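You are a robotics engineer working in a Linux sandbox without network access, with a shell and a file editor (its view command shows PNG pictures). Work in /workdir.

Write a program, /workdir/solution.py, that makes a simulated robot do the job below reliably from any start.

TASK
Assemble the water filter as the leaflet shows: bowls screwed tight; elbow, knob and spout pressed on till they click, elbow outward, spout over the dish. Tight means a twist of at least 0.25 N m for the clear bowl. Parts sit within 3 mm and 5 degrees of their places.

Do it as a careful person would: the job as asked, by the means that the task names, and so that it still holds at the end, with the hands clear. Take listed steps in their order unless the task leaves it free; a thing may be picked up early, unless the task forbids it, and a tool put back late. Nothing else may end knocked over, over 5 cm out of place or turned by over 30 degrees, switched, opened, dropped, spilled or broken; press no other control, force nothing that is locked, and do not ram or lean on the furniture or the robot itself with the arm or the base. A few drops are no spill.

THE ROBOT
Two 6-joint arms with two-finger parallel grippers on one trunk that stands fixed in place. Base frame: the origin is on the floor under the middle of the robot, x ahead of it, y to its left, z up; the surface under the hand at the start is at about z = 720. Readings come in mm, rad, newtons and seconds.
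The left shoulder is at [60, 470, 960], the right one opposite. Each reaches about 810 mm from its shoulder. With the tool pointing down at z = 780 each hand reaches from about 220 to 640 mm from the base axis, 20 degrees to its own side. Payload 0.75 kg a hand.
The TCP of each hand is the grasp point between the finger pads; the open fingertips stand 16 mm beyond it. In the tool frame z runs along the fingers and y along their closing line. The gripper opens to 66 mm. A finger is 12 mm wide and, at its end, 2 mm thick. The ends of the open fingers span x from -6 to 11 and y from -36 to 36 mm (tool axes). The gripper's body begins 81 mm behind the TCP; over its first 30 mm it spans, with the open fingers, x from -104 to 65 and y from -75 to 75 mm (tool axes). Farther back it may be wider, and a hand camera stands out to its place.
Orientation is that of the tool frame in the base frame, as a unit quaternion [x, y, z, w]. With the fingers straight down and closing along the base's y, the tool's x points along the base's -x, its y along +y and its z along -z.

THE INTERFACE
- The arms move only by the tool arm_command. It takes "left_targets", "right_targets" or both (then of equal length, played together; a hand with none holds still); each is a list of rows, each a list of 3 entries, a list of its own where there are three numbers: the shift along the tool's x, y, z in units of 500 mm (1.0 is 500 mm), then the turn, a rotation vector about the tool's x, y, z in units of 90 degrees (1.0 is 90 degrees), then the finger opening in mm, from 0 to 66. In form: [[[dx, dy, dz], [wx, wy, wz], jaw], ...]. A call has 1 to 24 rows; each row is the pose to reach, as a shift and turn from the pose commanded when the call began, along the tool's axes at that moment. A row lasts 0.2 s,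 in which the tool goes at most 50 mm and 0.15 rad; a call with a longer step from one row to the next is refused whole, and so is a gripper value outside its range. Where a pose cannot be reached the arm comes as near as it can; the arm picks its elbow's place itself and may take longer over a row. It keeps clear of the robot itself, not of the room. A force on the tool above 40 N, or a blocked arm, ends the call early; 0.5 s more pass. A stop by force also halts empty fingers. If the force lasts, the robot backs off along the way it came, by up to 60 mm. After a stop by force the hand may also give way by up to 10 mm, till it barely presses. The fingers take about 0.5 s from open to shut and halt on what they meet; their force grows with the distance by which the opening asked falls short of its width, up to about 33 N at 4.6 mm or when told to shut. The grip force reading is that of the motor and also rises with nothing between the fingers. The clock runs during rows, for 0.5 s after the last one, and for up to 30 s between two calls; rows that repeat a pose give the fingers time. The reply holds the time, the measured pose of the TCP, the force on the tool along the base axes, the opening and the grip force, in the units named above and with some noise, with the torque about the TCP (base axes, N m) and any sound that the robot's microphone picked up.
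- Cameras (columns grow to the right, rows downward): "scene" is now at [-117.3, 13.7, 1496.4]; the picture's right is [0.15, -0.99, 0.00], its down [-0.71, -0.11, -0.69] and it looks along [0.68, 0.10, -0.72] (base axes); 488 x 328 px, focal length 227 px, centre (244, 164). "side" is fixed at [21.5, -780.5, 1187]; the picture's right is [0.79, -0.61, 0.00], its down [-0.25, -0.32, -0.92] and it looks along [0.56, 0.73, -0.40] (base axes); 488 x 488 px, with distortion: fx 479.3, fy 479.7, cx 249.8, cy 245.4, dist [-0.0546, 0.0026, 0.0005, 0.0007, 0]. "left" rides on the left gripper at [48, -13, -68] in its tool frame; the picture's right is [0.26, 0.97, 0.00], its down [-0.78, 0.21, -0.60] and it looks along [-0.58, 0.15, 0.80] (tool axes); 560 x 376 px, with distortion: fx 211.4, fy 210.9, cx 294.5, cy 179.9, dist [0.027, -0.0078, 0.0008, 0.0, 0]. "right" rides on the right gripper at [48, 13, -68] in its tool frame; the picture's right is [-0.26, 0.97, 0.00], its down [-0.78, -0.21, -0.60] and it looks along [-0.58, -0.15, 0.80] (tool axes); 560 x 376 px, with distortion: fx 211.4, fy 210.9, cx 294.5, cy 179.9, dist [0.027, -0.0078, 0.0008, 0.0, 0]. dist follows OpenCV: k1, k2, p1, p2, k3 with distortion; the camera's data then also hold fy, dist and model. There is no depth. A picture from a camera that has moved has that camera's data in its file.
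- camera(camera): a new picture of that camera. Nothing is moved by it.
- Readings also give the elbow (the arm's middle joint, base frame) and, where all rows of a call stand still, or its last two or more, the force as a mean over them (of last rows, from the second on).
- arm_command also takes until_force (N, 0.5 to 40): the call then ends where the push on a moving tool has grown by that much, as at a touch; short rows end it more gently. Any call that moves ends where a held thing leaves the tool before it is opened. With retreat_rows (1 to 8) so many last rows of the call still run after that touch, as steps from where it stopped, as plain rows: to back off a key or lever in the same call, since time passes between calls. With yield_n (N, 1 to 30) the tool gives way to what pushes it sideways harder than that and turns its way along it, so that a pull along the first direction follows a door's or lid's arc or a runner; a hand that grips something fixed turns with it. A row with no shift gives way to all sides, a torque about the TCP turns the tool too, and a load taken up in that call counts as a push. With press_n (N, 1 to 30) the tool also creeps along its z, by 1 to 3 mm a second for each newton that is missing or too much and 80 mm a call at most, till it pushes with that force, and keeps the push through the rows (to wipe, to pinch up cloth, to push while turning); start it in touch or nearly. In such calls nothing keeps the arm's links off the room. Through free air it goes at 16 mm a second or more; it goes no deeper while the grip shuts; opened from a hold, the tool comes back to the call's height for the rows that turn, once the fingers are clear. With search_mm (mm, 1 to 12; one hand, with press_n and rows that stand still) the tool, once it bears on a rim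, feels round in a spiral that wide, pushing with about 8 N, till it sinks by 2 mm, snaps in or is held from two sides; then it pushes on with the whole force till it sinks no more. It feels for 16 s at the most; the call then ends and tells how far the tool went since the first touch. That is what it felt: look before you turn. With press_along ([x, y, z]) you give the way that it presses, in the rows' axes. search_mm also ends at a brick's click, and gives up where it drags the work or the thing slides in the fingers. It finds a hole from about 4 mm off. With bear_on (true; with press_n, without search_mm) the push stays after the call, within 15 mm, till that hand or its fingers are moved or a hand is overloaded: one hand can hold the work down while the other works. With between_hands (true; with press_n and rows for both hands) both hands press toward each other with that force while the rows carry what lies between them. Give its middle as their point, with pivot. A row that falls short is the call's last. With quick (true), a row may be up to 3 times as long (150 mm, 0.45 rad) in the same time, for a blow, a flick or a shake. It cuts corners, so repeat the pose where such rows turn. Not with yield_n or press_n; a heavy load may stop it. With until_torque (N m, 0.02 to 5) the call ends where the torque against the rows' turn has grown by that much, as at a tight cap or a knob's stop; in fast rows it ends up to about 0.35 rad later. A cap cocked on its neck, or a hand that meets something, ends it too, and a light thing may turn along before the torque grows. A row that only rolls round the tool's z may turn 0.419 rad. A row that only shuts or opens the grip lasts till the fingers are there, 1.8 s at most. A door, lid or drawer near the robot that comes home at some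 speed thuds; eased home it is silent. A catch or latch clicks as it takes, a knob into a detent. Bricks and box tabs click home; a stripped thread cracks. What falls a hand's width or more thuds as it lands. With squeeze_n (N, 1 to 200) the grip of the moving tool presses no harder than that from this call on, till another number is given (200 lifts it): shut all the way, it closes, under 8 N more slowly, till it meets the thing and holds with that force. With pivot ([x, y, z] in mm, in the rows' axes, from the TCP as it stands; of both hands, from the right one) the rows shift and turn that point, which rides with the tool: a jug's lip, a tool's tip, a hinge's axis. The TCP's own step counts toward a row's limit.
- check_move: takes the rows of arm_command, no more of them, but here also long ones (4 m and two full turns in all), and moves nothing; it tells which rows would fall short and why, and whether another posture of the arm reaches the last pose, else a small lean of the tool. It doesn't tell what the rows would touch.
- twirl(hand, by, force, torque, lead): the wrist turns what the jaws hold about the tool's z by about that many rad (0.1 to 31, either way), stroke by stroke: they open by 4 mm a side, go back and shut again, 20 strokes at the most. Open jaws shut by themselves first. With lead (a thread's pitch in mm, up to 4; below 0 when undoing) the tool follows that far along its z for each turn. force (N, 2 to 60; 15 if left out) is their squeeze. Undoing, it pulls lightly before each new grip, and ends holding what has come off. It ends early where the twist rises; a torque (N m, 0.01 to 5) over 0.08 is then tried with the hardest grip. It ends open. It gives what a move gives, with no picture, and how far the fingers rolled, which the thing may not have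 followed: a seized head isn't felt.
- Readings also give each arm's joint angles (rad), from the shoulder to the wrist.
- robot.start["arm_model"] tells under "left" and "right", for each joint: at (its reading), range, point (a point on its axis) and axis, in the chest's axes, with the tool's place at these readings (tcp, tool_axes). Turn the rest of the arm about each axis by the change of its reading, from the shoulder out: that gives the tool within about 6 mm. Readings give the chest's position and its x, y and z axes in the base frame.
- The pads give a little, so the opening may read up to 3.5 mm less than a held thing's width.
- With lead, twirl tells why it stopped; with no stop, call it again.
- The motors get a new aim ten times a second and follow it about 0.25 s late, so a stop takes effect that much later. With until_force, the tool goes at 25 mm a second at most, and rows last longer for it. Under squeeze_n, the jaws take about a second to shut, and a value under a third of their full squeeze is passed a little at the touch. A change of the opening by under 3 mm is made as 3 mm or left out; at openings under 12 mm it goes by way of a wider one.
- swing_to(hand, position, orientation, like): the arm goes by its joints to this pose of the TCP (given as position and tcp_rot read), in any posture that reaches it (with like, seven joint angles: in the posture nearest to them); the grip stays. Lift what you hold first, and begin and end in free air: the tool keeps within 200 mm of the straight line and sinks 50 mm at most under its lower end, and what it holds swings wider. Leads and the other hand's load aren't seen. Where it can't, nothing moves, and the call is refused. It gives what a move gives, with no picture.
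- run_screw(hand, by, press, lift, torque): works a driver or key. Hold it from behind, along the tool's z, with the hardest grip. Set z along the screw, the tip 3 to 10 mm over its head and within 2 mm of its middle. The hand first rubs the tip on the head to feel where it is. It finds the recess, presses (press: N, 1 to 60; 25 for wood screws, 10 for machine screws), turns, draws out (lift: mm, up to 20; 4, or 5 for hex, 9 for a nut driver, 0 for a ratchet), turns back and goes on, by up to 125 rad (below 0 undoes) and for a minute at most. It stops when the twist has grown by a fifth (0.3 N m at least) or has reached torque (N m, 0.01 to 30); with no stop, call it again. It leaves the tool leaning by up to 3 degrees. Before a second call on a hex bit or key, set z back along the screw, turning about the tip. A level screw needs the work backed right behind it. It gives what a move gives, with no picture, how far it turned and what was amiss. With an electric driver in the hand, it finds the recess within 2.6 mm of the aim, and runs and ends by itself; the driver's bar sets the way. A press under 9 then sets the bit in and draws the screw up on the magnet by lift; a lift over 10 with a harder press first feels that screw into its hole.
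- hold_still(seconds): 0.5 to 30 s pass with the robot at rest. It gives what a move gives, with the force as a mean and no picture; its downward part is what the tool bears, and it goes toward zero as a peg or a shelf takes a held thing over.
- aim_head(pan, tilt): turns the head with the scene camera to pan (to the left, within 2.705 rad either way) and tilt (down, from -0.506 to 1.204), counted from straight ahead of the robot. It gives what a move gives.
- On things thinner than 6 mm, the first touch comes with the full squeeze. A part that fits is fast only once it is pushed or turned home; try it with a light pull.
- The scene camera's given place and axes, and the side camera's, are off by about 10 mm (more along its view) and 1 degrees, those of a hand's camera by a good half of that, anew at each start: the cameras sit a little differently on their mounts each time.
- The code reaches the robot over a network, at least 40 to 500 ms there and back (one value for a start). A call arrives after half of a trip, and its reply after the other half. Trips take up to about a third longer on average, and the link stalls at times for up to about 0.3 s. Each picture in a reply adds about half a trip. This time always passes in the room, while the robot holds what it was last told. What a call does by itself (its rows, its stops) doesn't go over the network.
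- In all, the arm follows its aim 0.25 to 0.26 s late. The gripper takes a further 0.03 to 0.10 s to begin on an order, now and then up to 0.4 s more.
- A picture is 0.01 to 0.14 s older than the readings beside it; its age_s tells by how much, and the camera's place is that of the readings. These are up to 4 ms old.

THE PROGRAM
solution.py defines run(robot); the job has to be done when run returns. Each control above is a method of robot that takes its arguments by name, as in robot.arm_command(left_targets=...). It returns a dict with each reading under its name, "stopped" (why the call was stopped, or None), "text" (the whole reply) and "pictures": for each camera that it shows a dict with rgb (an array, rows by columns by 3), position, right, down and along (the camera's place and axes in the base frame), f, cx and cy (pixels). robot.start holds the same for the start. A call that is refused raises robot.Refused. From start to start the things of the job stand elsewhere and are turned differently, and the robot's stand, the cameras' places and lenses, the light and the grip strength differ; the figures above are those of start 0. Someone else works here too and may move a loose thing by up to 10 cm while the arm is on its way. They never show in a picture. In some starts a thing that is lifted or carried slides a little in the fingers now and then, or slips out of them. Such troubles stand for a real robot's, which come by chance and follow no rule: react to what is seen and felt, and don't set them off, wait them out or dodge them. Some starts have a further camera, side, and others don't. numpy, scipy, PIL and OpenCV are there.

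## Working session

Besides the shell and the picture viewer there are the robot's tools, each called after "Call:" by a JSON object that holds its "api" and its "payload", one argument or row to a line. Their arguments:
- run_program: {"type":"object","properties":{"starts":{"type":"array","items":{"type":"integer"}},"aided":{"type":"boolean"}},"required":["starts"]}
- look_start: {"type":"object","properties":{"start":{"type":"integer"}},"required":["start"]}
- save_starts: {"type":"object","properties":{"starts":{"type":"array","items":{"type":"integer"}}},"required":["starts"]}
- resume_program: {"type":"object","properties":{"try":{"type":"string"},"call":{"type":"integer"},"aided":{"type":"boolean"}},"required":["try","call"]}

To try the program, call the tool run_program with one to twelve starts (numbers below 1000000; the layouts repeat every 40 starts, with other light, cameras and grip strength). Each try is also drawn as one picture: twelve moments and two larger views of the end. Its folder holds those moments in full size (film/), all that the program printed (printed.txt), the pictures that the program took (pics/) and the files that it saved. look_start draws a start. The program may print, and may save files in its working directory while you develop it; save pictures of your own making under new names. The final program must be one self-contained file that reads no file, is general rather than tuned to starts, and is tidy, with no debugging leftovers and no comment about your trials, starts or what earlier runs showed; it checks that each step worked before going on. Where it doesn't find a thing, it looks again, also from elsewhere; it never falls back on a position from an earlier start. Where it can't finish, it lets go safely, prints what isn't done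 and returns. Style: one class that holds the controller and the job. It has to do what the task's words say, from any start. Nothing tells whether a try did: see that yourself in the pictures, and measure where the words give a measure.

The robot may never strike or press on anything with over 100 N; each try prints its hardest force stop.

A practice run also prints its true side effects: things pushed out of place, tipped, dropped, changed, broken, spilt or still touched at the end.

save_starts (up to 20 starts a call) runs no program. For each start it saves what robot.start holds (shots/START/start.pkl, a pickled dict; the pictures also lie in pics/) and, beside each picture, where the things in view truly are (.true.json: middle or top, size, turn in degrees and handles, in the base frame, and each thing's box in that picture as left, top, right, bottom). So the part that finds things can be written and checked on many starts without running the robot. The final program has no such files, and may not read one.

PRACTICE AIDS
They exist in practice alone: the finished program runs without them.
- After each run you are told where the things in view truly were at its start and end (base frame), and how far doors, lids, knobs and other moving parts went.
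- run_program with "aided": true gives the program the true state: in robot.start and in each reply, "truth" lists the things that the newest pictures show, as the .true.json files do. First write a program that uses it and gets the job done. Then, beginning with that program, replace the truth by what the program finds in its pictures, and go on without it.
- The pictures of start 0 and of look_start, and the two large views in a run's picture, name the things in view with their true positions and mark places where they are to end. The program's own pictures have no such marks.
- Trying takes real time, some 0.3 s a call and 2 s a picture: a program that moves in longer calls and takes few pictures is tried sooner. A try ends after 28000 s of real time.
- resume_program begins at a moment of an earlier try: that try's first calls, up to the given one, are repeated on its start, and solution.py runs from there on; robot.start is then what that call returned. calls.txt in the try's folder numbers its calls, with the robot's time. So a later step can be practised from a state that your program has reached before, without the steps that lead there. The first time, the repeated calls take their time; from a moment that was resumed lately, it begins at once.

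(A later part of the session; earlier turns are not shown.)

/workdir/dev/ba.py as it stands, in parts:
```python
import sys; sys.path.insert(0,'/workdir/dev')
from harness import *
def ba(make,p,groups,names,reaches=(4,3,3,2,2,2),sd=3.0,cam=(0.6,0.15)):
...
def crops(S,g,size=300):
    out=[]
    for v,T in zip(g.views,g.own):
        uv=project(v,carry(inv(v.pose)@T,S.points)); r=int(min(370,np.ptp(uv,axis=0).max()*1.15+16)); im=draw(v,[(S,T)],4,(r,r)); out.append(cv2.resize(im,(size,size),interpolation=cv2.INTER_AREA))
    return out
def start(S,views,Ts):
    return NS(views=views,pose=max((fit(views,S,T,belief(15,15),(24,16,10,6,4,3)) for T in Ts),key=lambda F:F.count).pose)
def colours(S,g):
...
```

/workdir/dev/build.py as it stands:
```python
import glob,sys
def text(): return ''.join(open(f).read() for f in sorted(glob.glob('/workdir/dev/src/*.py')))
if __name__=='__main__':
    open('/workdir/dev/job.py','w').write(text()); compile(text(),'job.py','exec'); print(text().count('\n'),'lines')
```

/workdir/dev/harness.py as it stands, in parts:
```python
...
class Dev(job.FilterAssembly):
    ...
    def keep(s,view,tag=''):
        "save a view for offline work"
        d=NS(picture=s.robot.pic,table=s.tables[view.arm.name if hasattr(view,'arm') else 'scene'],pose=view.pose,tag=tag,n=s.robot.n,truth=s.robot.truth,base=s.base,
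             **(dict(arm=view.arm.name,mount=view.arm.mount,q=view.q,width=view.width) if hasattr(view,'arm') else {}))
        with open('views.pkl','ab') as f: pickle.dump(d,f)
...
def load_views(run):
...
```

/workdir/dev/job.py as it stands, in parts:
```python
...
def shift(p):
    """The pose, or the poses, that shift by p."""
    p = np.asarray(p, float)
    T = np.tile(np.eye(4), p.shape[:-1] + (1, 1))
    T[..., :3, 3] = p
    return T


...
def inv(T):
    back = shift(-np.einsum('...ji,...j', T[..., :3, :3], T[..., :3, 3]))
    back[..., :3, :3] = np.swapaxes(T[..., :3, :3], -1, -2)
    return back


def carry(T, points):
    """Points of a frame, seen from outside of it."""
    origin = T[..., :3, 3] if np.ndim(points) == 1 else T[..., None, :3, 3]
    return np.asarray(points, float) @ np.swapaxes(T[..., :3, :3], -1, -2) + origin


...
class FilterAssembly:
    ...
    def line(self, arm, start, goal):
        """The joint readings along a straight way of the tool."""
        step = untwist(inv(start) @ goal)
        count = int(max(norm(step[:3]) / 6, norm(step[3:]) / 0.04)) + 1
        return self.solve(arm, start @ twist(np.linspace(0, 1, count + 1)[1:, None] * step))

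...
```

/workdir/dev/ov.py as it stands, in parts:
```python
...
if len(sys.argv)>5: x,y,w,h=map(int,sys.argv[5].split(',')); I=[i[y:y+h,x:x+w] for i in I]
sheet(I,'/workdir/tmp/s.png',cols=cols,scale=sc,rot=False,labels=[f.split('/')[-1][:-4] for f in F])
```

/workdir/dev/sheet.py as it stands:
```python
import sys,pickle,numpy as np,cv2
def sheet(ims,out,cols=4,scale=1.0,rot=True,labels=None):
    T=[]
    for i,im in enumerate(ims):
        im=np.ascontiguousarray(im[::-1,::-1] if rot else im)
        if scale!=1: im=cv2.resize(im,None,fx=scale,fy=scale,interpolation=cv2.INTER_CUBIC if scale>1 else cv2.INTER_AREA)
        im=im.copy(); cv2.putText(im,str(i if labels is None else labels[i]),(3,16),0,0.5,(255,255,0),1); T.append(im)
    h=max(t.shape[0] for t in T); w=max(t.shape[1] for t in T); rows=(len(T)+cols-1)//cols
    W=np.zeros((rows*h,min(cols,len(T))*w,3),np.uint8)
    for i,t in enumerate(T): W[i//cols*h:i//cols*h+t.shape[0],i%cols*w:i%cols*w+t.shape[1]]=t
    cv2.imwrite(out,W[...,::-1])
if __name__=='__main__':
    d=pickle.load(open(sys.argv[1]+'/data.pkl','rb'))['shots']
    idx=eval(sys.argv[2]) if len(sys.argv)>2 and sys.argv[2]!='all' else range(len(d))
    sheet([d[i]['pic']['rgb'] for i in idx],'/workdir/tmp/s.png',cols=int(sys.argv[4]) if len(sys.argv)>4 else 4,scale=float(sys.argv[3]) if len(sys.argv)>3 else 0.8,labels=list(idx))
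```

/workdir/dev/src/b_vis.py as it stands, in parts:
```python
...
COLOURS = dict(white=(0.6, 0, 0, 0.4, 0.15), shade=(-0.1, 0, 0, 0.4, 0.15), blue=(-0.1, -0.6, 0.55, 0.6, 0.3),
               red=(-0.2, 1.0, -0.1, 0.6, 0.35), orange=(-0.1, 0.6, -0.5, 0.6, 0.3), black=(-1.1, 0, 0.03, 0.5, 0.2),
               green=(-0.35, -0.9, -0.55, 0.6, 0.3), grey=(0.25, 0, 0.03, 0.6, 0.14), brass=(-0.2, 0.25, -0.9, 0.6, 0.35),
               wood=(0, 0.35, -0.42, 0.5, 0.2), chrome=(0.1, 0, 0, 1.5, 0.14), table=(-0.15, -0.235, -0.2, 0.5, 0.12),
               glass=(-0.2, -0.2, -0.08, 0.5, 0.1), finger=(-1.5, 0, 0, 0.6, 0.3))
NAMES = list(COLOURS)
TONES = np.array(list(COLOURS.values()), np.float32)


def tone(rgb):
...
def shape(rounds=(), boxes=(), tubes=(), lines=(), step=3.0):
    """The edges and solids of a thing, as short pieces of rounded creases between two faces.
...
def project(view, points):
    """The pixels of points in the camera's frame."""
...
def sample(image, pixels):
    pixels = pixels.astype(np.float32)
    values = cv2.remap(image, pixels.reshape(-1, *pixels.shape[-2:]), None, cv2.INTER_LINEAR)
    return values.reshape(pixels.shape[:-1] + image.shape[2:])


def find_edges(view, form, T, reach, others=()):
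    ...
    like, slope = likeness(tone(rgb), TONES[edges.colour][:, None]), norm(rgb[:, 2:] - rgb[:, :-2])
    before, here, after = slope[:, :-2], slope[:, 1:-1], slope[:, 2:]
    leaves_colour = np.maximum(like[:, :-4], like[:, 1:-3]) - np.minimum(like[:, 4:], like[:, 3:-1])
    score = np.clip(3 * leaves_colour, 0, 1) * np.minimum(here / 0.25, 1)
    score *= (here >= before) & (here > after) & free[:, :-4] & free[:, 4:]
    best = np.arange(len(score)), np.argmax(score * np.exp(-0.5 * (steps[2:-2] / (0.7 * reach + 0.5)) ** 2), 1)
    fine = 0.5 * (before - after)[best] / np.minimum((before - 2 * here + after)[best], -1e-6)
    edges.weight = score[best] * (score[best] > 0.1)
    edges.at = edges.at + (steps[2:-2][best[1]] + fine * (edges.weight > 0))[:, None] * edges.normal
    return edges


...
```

Call:
{"api": "run_program", "payload": {
  "starts": [7,25],
  "aided": true
}}

```text
start 7: the program ran to its end; ended at 226 s after 134 calls; force stops 0; side effects: none; picture: runs/011_start7/film.png
truly, at the start (base frame, mm): red seal ring middle [312.0, 119.0, 734.0], turned -92.0 degrees; sediment candle middle [395.0, 405.0, 767.0], turned -83.0 degrees; red seal ring middle [314.0, 40.0, 734.0], turned -90.0 degrees; carbon candle middle [362.0, 310.0, 767.0], turned 176.0 degrees; red seal ring middle [317.0, -37.0, 734.0], turned -90.0 degrees; ceramic candle middle [529.0, 121.0, 767.0], turned 156.0 degrees; drip dish middle [323.0, -211.0, 732.0], turned -75.0 degrees; drip grid middle [350.0, -309.0, 727.0], turned -78.0 degrees; clear bowl middle [541.0, 200.0, 748.0], turned -57.0 degrees; clear bowl middle [467.0, 435.0, 748.0], turned 96.0 degrees; clear bowl middle [451.0, 302.0, 769.0], turned -114.0 degrees; blue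 inlet elbow middle [525.0, -74.0, 729.0], turned -155.0 degrees; green knob middle [544.0, 26.0, 730.0], turned -149.0 degrees; chrome spout middle [533.0, -355.0, 730.0], turned 36.0 degrees; filter base middle [425.0, 2.0, 746.0], turned -90.0 degrees; leaflet middle [716.0, 15.0, 853.0], turned -84.0 degrees
truly, at the end (base frame, mm): red seal ring middle [312.0, 119.0, 734.0], turned -92.0 degrees; sediment candle middle [395.0, 405.0, 767.0], turned -83.0 degrees; red seal ring middle [314.0, 40.0, 734.0], turned -90.0 degrees; carbon candle middle [362.0, 310.0, 767.0], turned 176.0 degrees; red seal ring middle [317.0, -37.0, 734.0], turned -90.0 degrees; ceramic candle middle [529.0, 121.0, 767.0], turned 156.0 degrees; drip dish middle [323.0, -211.0, 732.0], turned -75.0 degrees; drip grid middle [350.0, -309.0, 727.0], turned -78.0 degrees; clear bowl middle [541.0, 200.0, 748.0], turned -57.0 degrees; clear bowl middle [467.0, 435.0, 748.0], turned 96.0 degrees; clear bowl middle [451.0, 302.0, 769.0], turned -114.0 degrees; blue inlet elbow middle [525.0, -74.0, 729.0], turned -155.0 degrees; green knob middle [544.0, 26.0, 730.0], turned -149.0 degrees; chrome spout middle [533.0, -355.0, 730.0], turned 36.0 degrees; filter base middle [425.0, 2.0, 746.0], turned -90.0 degrees
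True
calls 134 real 177s cpu 3s sim 225.5

start 25: the program ran to its end; ended at 96 s after 59 calls; force stops 0; side effects: none; picture: runs/011_start25/film.png
truly, at the start (base frame, mm): red seal ring middle [264.0, 27.0, 734.0], turned -90.0 degrees; sediment candle middle [491.0, 9.0, 767.0], turned 120.0 degrees; red seal ring middle [265.0, -54.0, 734.0], turned -90.0 degrees; carbon candle middle [310.0, 198.0, 767.0], turned -4.0 degrees; red seal ring middle [264.0, -147.0, 734.0], turned -90.0 degrees; ceramic candle middle [491.0, 196.0, 767.0], turned 9.0 degrees; drip dish middle [601.0, -407.0, 732.0], turned 174.0 degrees; drip grid middle [251.0, -261.0, 727.0], turned 125.0 degrees; clear bowl middle [613.0, 277.0, 748.0], turned -174.0 degrees; clear bowl middle [447.0, 410.0, 748.0], turned -153.0 degrees; clear bowl middle [401.0, 229.0, 748.0], turned 126.0 degrees; blue inlet elbow middle [509.0, -257.0, 729.0], turned -133.0 degrees; green knob middle [292.0, -478.0, 730.0], turned -122.0 degrees; chrome spout middle [427.0, -459.0, 735.0], turned -126.0 degrees; filter base middle [375.0, -98.0, 746.0], turned -90.0 degrees; leaflet middle [646.0, -95.0, 853.0], turned -89.0 degrees
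truly, at the end (base frame, mm): red seal ring middle [264.0, 27.0, 734.0], turned -90.0 degrees; sediment candle middle [491.0, 9.0, 767.0], turned 120.0 degrees; red seal ring middle [265.0, -54.0, 734.0], turned -90.0 degrees; carbon candle middle [310.0, 198.0, 767.0], turned -4.0 degrees; red seal ring middle [264.0, -147.0, 734.0], turned -90.0 degrees; ceramic candle middle [491.0, 196.0, 767.0], turned 9.0 degrees; drip dish middle [601.0, -407.0, 732.0], turned 174.0 degrees; drip grid middle [251.0, -261.0, 727.0], turned 125.0 degrees; clear bowl middle [613.0, 277.0, 748.0], turned -174.0 degrees; clear bowl middle [447.0, 410.0, 748.0], turned -153.0 degrees; clear bowl middle [401.0, 229.0, 748.0], turned 126.0 degrees; blue inlet elbow middle [509.0, -257.0, 729.0], turned -133.0 degrees; green knob middle [292.0, -478.0, 730.0], turned -122.0 degrees; chrome spout middle [427.0, -459.0, 735.0], turned -126.0 degrees
calls 59 real 80s cpu 2s sim 95.9
```

```bash
cd /workdir; cat > tmp/a.py <<'EOF'
import sys; sys.path.insert(0,'/workdir/dev')
from harness import *
V=load_views('011_start7'); G=[v for v in V if v.tag[0]=='grip']
ims=[]
for v in G:
    im=cv2.resize((np.clip(v.rgb/1.8,0,1)**0.55*255).astype(np.uint8),None,fx=2,fy=2,interpolation=cv2.INTER_CUBIC)
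    T=inv(v.pose)@v.tag[1]
    for e,c in((X,(255,0,0)),(Y,(0,255,0))):
        for z in(0,-81):
            a,b=(project(v,carry(T,np.array([z*Z,z*Z+50*e])))*2).astype(int); cv2.line(im,tuple(a),tuple(b),c,1)
    c=(project(v,carry(T,-110*Z))*2).astype(int); ims.append(im[max(0,c[1]-200):c[1]+200,max(0,c[0]-200):c[0]+200])
sheet(ims[::2],'tmp/a.png',cols=6,scale=0.7)
# carve
g=np.stack(np.meshgrid(np.arange(-150,151,2.),np.arange(-100,101,2.),np.arange(-260,21,2.),indexing='ij'),-1); keep=np.ones(g.shape[:3],bool)
for v in G:
    uv=project(v,carry(inv(v.pose)@v.tag[1],g.reshape(151,-1,3))); b=sample(v.rgb.mean(-1),uv).reshape(keep.shape); keep&=b<0.55
out=[]
for ax in(1,0):
    im=cv2.resize((255-keep.any(ax).T.astype(np.uint8)*200)[...,None].repeat(3,2),None,fx=4,fy=4,interpolation=cv2.INTER_NEAREST); lo=-150 if ax else -100
    for u in range(lo//20*20+20,-lo,20): cv2.line(im,((u-lo)*2,0),((u-lo)*2,600),(255,0,0) if u==0 else (160,160,255),1); cv2.putText(im,str(u),((u-lo)*2-12,560),0,0.35,(0,0,0))
    for z in range(-240,20,20): cv2.line(im,(0,(z+260)*2),(700,(z+260)*2),(160,160,255),1); cv2.putText(im,str(z),(0,(z+260)*2),0,0.35,(0,0,0))
    out.append(im)
im=np.zeros((564,604,3),np.uint8); im[:,:404]=out[1]; out[1]=im
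top=cv2.resize((255-keep[:,:,65:].any(2).T.astype(np.uint8)*200)[...,None].repeat(3,2),None,fx=4,fy=4,interpolation=cv2.INTER_NEAREST)
sheet(out+[top],'tmp/b.png',cols=3,rot=False,scale=0.92)
a,b=cv2.imread('tmp/a.png'),cv2.imread('tmp/b.png'); w=min(a.shape[1],b.shape[1]); cv2.imwrite('tmp/s.png',np.r_[a[:,:w],b[:,:w]])
print([v.tag for v in V if isinstance(v.tag,str)])
EOF
python3 tmp/a.py
```

```text
['scene', 'dish', 'dish', 'dish', 'dish', 'dish', 'dish', 'grid', 'grid', 'grid', 'grid', 'grid', 'grid']
```

View /workdir/tmp/s.png

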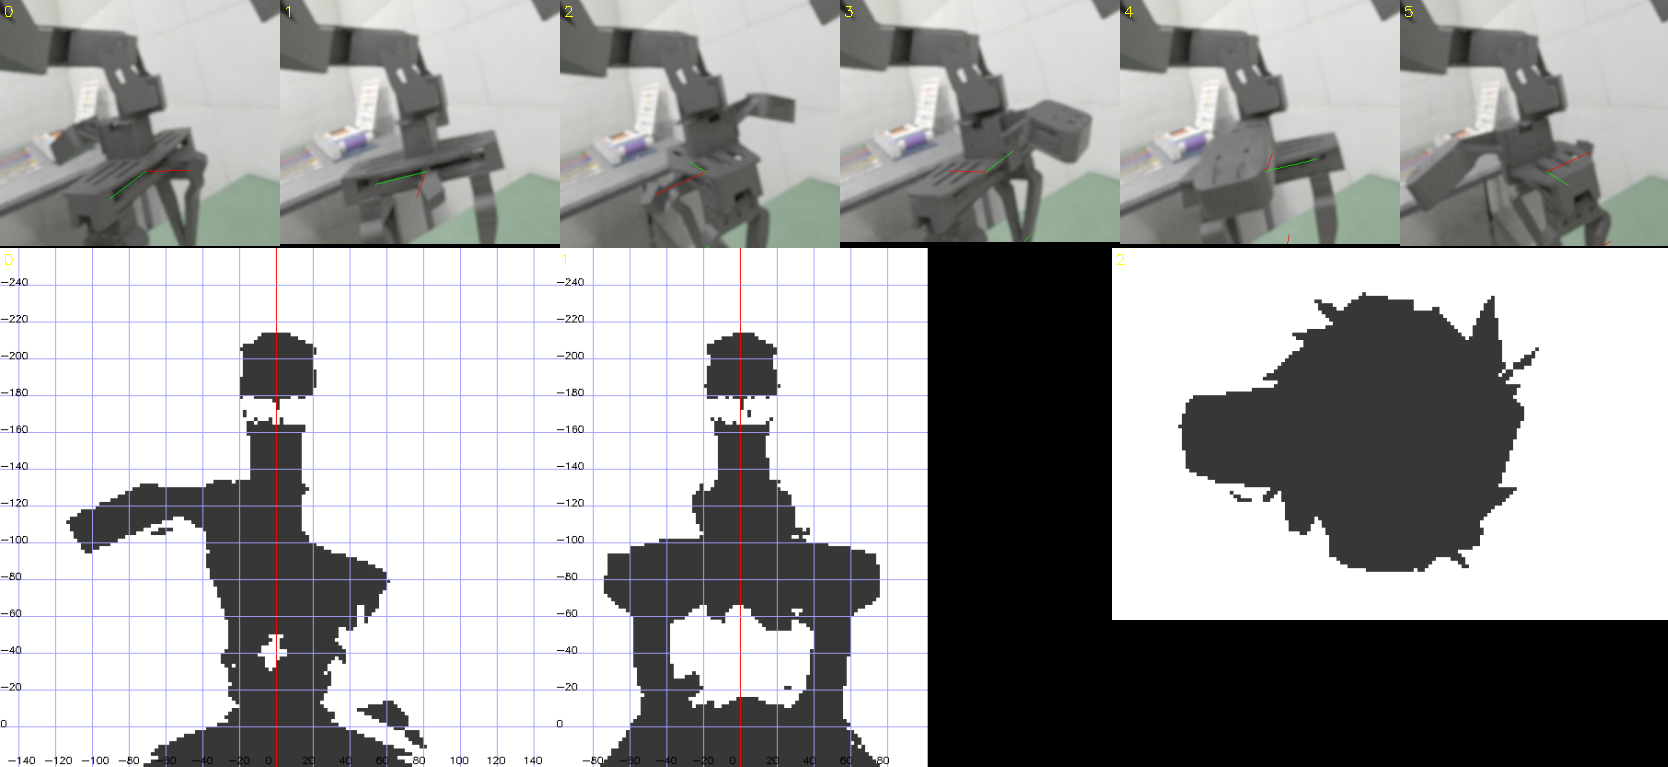

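```bash
cd /workdir; python3 - <<'EOF'
import re
s=open('dev/src/b_vis.py').read()
s=s.replace("edges.at = edges.at + (steps[2:-2][best[1]] + fine * (edges.weight > 0))[:, None] * edges.normal","edges.at = edges.at + (steps[2:-2][best[1]] + (fine + BLUR) * (edges.weight > 0))[:, None] * edges.normal")
s=s.replace("TONES = np.array(list(COLOURS.values()), np.float32)\n","TONES = np.array(list(COLOURS.values()), np.float32)\nBLUR = 0.3  # Pixels by which an outline looks drawn in.\n")
s=re.sub(r"COLOURS = dict\(.*?\)\)\n","""COLOURS = dict(white=(0.6, 0, 0, 0.4, 0.15), shade=(-0.1, 0, 0, 0.4, 0.15), grey=(0.25, 0, 0.02, 0.6, 0.14),
               black=(-1.3, -0.05, 0, 0.5, 0.18), slate=(-0.8, -0.04, 0.04, 0.45, 0.15), chrome=(0.1, 0, 0, 1.5, 0.14),
               blue=(-0.3, -0.55, 0.5, 0.7, 0.28), red=(-0.25, 0.98, -0.1, 0.6, 0.33), orange=(-0.4, 0.5, -0.5, 0.6, 0.25),
               green=(-0.45, -0.8, -0.5, 0.6, 0.28), brass=(-0.2, 0.25, -0.9, 0.6, 0.35), wood=(-0.1, 0.35, -0.42, 0.6, 0.2),
               table=(-0.15, -0.235, -0.2, 0.5, 0.12), glass=(-0.45, -0.26, -0.11, 0.3, 0.08), finger=(-1.5, 0, 0, 0.6, 0.3))
""",s,flags=re.S,count=1)
open('dev/src/b_vis.py','w').write(s)
EOF
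python3 dev/build.py; cat > tmp/a.py <<'EOF'
import sys; sys.path.insert(0,'/workdir/dev')
from ba import *
V=load_views('011_start7'); ims=[]
def views(n): return [v for v in V if isinstance(v.tag,str) and v.tag==n]
def job(name,make,p,names,Ts,show=2,vs=None,**k):
    print(name); g=start(make(NS(**p)),vs or views(name),Ts); p=ba(make,p,[g],names,**k); S=make(NS(**p)); colours(S,g); ims.extend(crops(S,g)[-show:])
job('dish',lambda p:shape([((0,0,0),Z,p.h,p.r,p.b,0.7,'slate slate black','sftT')]),dict(h=24,r=28,b=24.5),['h','r','b'],[shift([325,-213,722])],4)
job('grid',lambda p:shape([((0,0,p.c),Z,p.h-p.c,p.r,0,0.7,'chrome','t')]),dict(h=14,r=28,c=9),['r'],[shift([352,-311,722])],6)
V=load_views('010_start12')
stand=lambda p:shape([((0,p.y,p.t),Z,p.h,p.r,0,0.7,'wood','st'),((0,p.y1,p.t),Z,p.h1,p.r1,0,0.7,'wood','t'),((0,p.y2,p.t),Z,p.h2,p.r2,0,0.7,'wood','t')],[((-p.w,-p.l,0),(p.w,p.l,p.t),1,'wood')])
job('stand',stand,dict(y=-70,t=6,h=150,r=8,y1=10,h1=14,r1=6,y2=55,h2=14,r2=4,w=25,l=85),['y','h','r','w','l','y1','y2'],[shift([520+x,-414+y,722]) for x in(-15,0,15) for y in(-30,-15,0,15,30)],5,views('spout'),reaches=(20,16,12,10,8,6,4,3,2,2),sd=10)
sheet(ims,'tmp/s.png',cols=5,rot=True)
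EOF
python3 tmp/a.py
```

```text
637 lines
dish
h=22.96(0.26) r=27.87(0.13) b=24.31(0.13) share [0.76 0.82 0.72 0.5  0.57 0.75]
  pose [ 321.89 -212.03  722.83] z [0.01 0.02 1.  ] x [ 0.87 -0.5   0.01]
   slate [-0.59 -0.04 -0.01] [0.47 0.06 0.07]
   black [-0.9  -0.03 -0.03] [0.08 0.01 0.03]
grid
r=27.86(0.17) share [1.   1.   0.79 0.85 0.97 0.73]
  pose [ 347.7  -310.36  722.83] z [0.01 0.   1.  ] x [-0.07  1.   -0.  ]
   chrome [-0.03 -0.03 -0.04] [0.09 0.01 0.01]
stand
y=-67.06(1.45) h=152.23(1.48) r=9.09(0.07) w=15.53(0.54) l=79.67(1.52) y1=5.75(9.30) y2=58.23(1.64) share [0.49 0.54 0.27 0.41 0.62]
  pose [ 510.82 -387.17  725.  ] z [ 0. -0.  1.] x [ 1.   -0.02 -0.  ]
   wood [-0.38  0.2  -0.36] [0.35 0.1  0.14]
```

View /workdir/tmp/s.png

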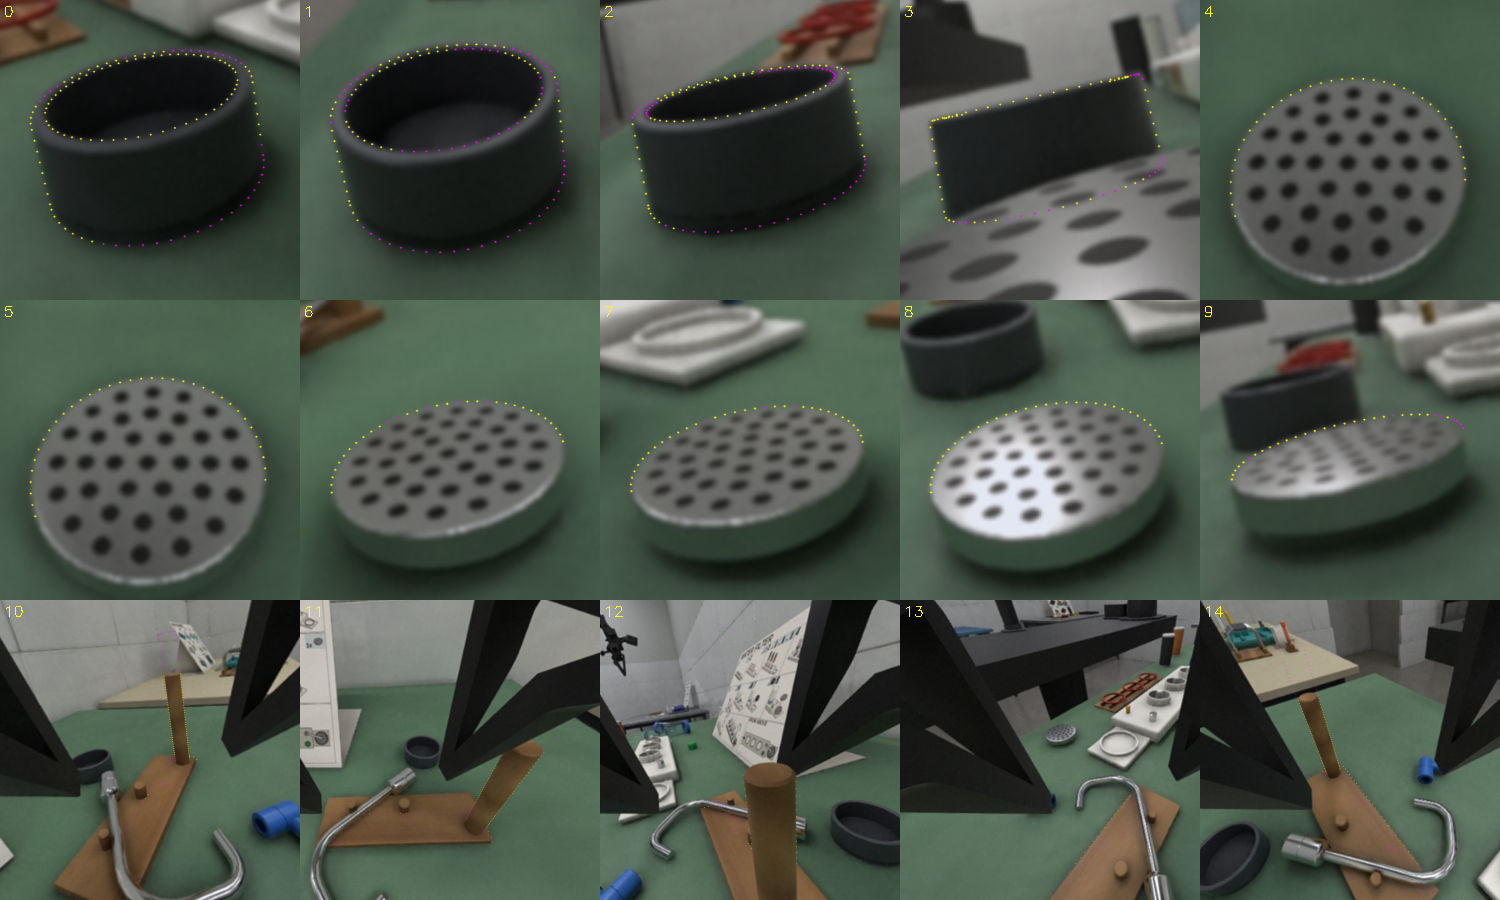

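```bash
cd /workdir; cat >> dev/show.py <<'EOF'
def ortho(v,o,eu,ev,ur,vr,k=2,g=20,frame_=None):
    "plane o+u*eu+v*ev; k px per mm; grid g"
    U,W=np.meshgrid(np.arange(ur[0],ur[1],np.sign(ur[1]-ur[0])/k),np.arange(vr[0],vr[1],np.sign(vr[1]-vr[0])/k)); P=np.asarray(o,float)+U[...,None]*eu+W[...,None]*ev
    Q=carry(inv(v.pose),P); im=(np.clip(sample(v.rgb,project(v,Q))/1.8,0,1)**0.7*255*(Q[...,2:]>5)).astype(np.uint8); l=im.copy()
    for u in range(int(min(ur))//g*g+g,int(max(ur)),g): x=int(abs(u-ur[0])*k); cv2.line(l,(x,0),(x,9999),(255,255,0),1); cv2.putText(im,str(u),(x-10,im.shape[0]-4),0,0.33,(255,255,0))
    for w in range(int(min(vr))//g*g+g,int(max(vr)),g): y=int(abs(w-vr[0])*k); cv2.line(l,(0,y),(9999,y),(255,255,0),1); cv2.putText(im,str(w),(0,y-2),0,0.33,(255,255,0))
    return cv2.addWeighted(im,0.75,l,0.25,0)
EOF
cat > tmp/a.py <<'EOF'
import sys; sys.path.insert(0,'/workdir/dev')
from harness import *
V=load_views('010_start12'); B=V[0].base; o=B[:3,3]+2.5*Z; bx,by=B[:3,0],B[:3,1]; print(B)
ims=[ortho(V[25],o+6*Z,by,bx,(-240,-470),(170,20),2),ortho(V[28],o+6*Z,by,bx,(-240,-470),(170,20),2),ortho(V[25],o+82*bx,by,Z,(-240,-470),(150,0),2),
 ortho(V[47],o+12*Z,by,bx,(200,-130),(-40,-200),1.4),ortho(V[48],o+4*Z,by,bx,(200,-130),(-40,-200),1.4),ortho(V[27],[0,0,830],Y,X,(500,-300),(400,-100),0.57,50)]
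sheet(ims,'tmp/a.png',cols=3,rot=False)
ims=[ortho(V[26],[0,0,722],Y,X,(200,-400),(900,500),0.76,50),ortho(V[26],[0,-297,720],X,Z,(500,900),(300,0),1.0,25),ortho(V[25],[0,-297,720],X,Z,(500,900),(300,0),1.0,25),
 ortho(V[16],[0,0,830],Y,X,(800,-800),(700,-200),0.28,100),ortho(V[16],[0,0,720],Y,X,(800,-800),(1000,0),0.28,100),ortho(V[27],[150,0,0],Y,Z,(500,-300),(1100,600),0.57,50)]
sheet(ims,'tmp/b.png',cols=3,rot=False)
a,b=cv2.imread('tmp/a.png'),cv2.imread('tmp/b.png'); w=min(a.shape[1],b.shape[1]); cv2.imwrite('tmp/s.png',np.r_[a[:,:w],b[:,:w]])
EOF
python3 tmp/a.py
```

```text
[[  1.     0.     0.   430.14]
 [ -0.     1.     0.   -51.54]
 [  0.     0.     1.   720.  ]
 [  0.     0.     0.     1.  ]]
```

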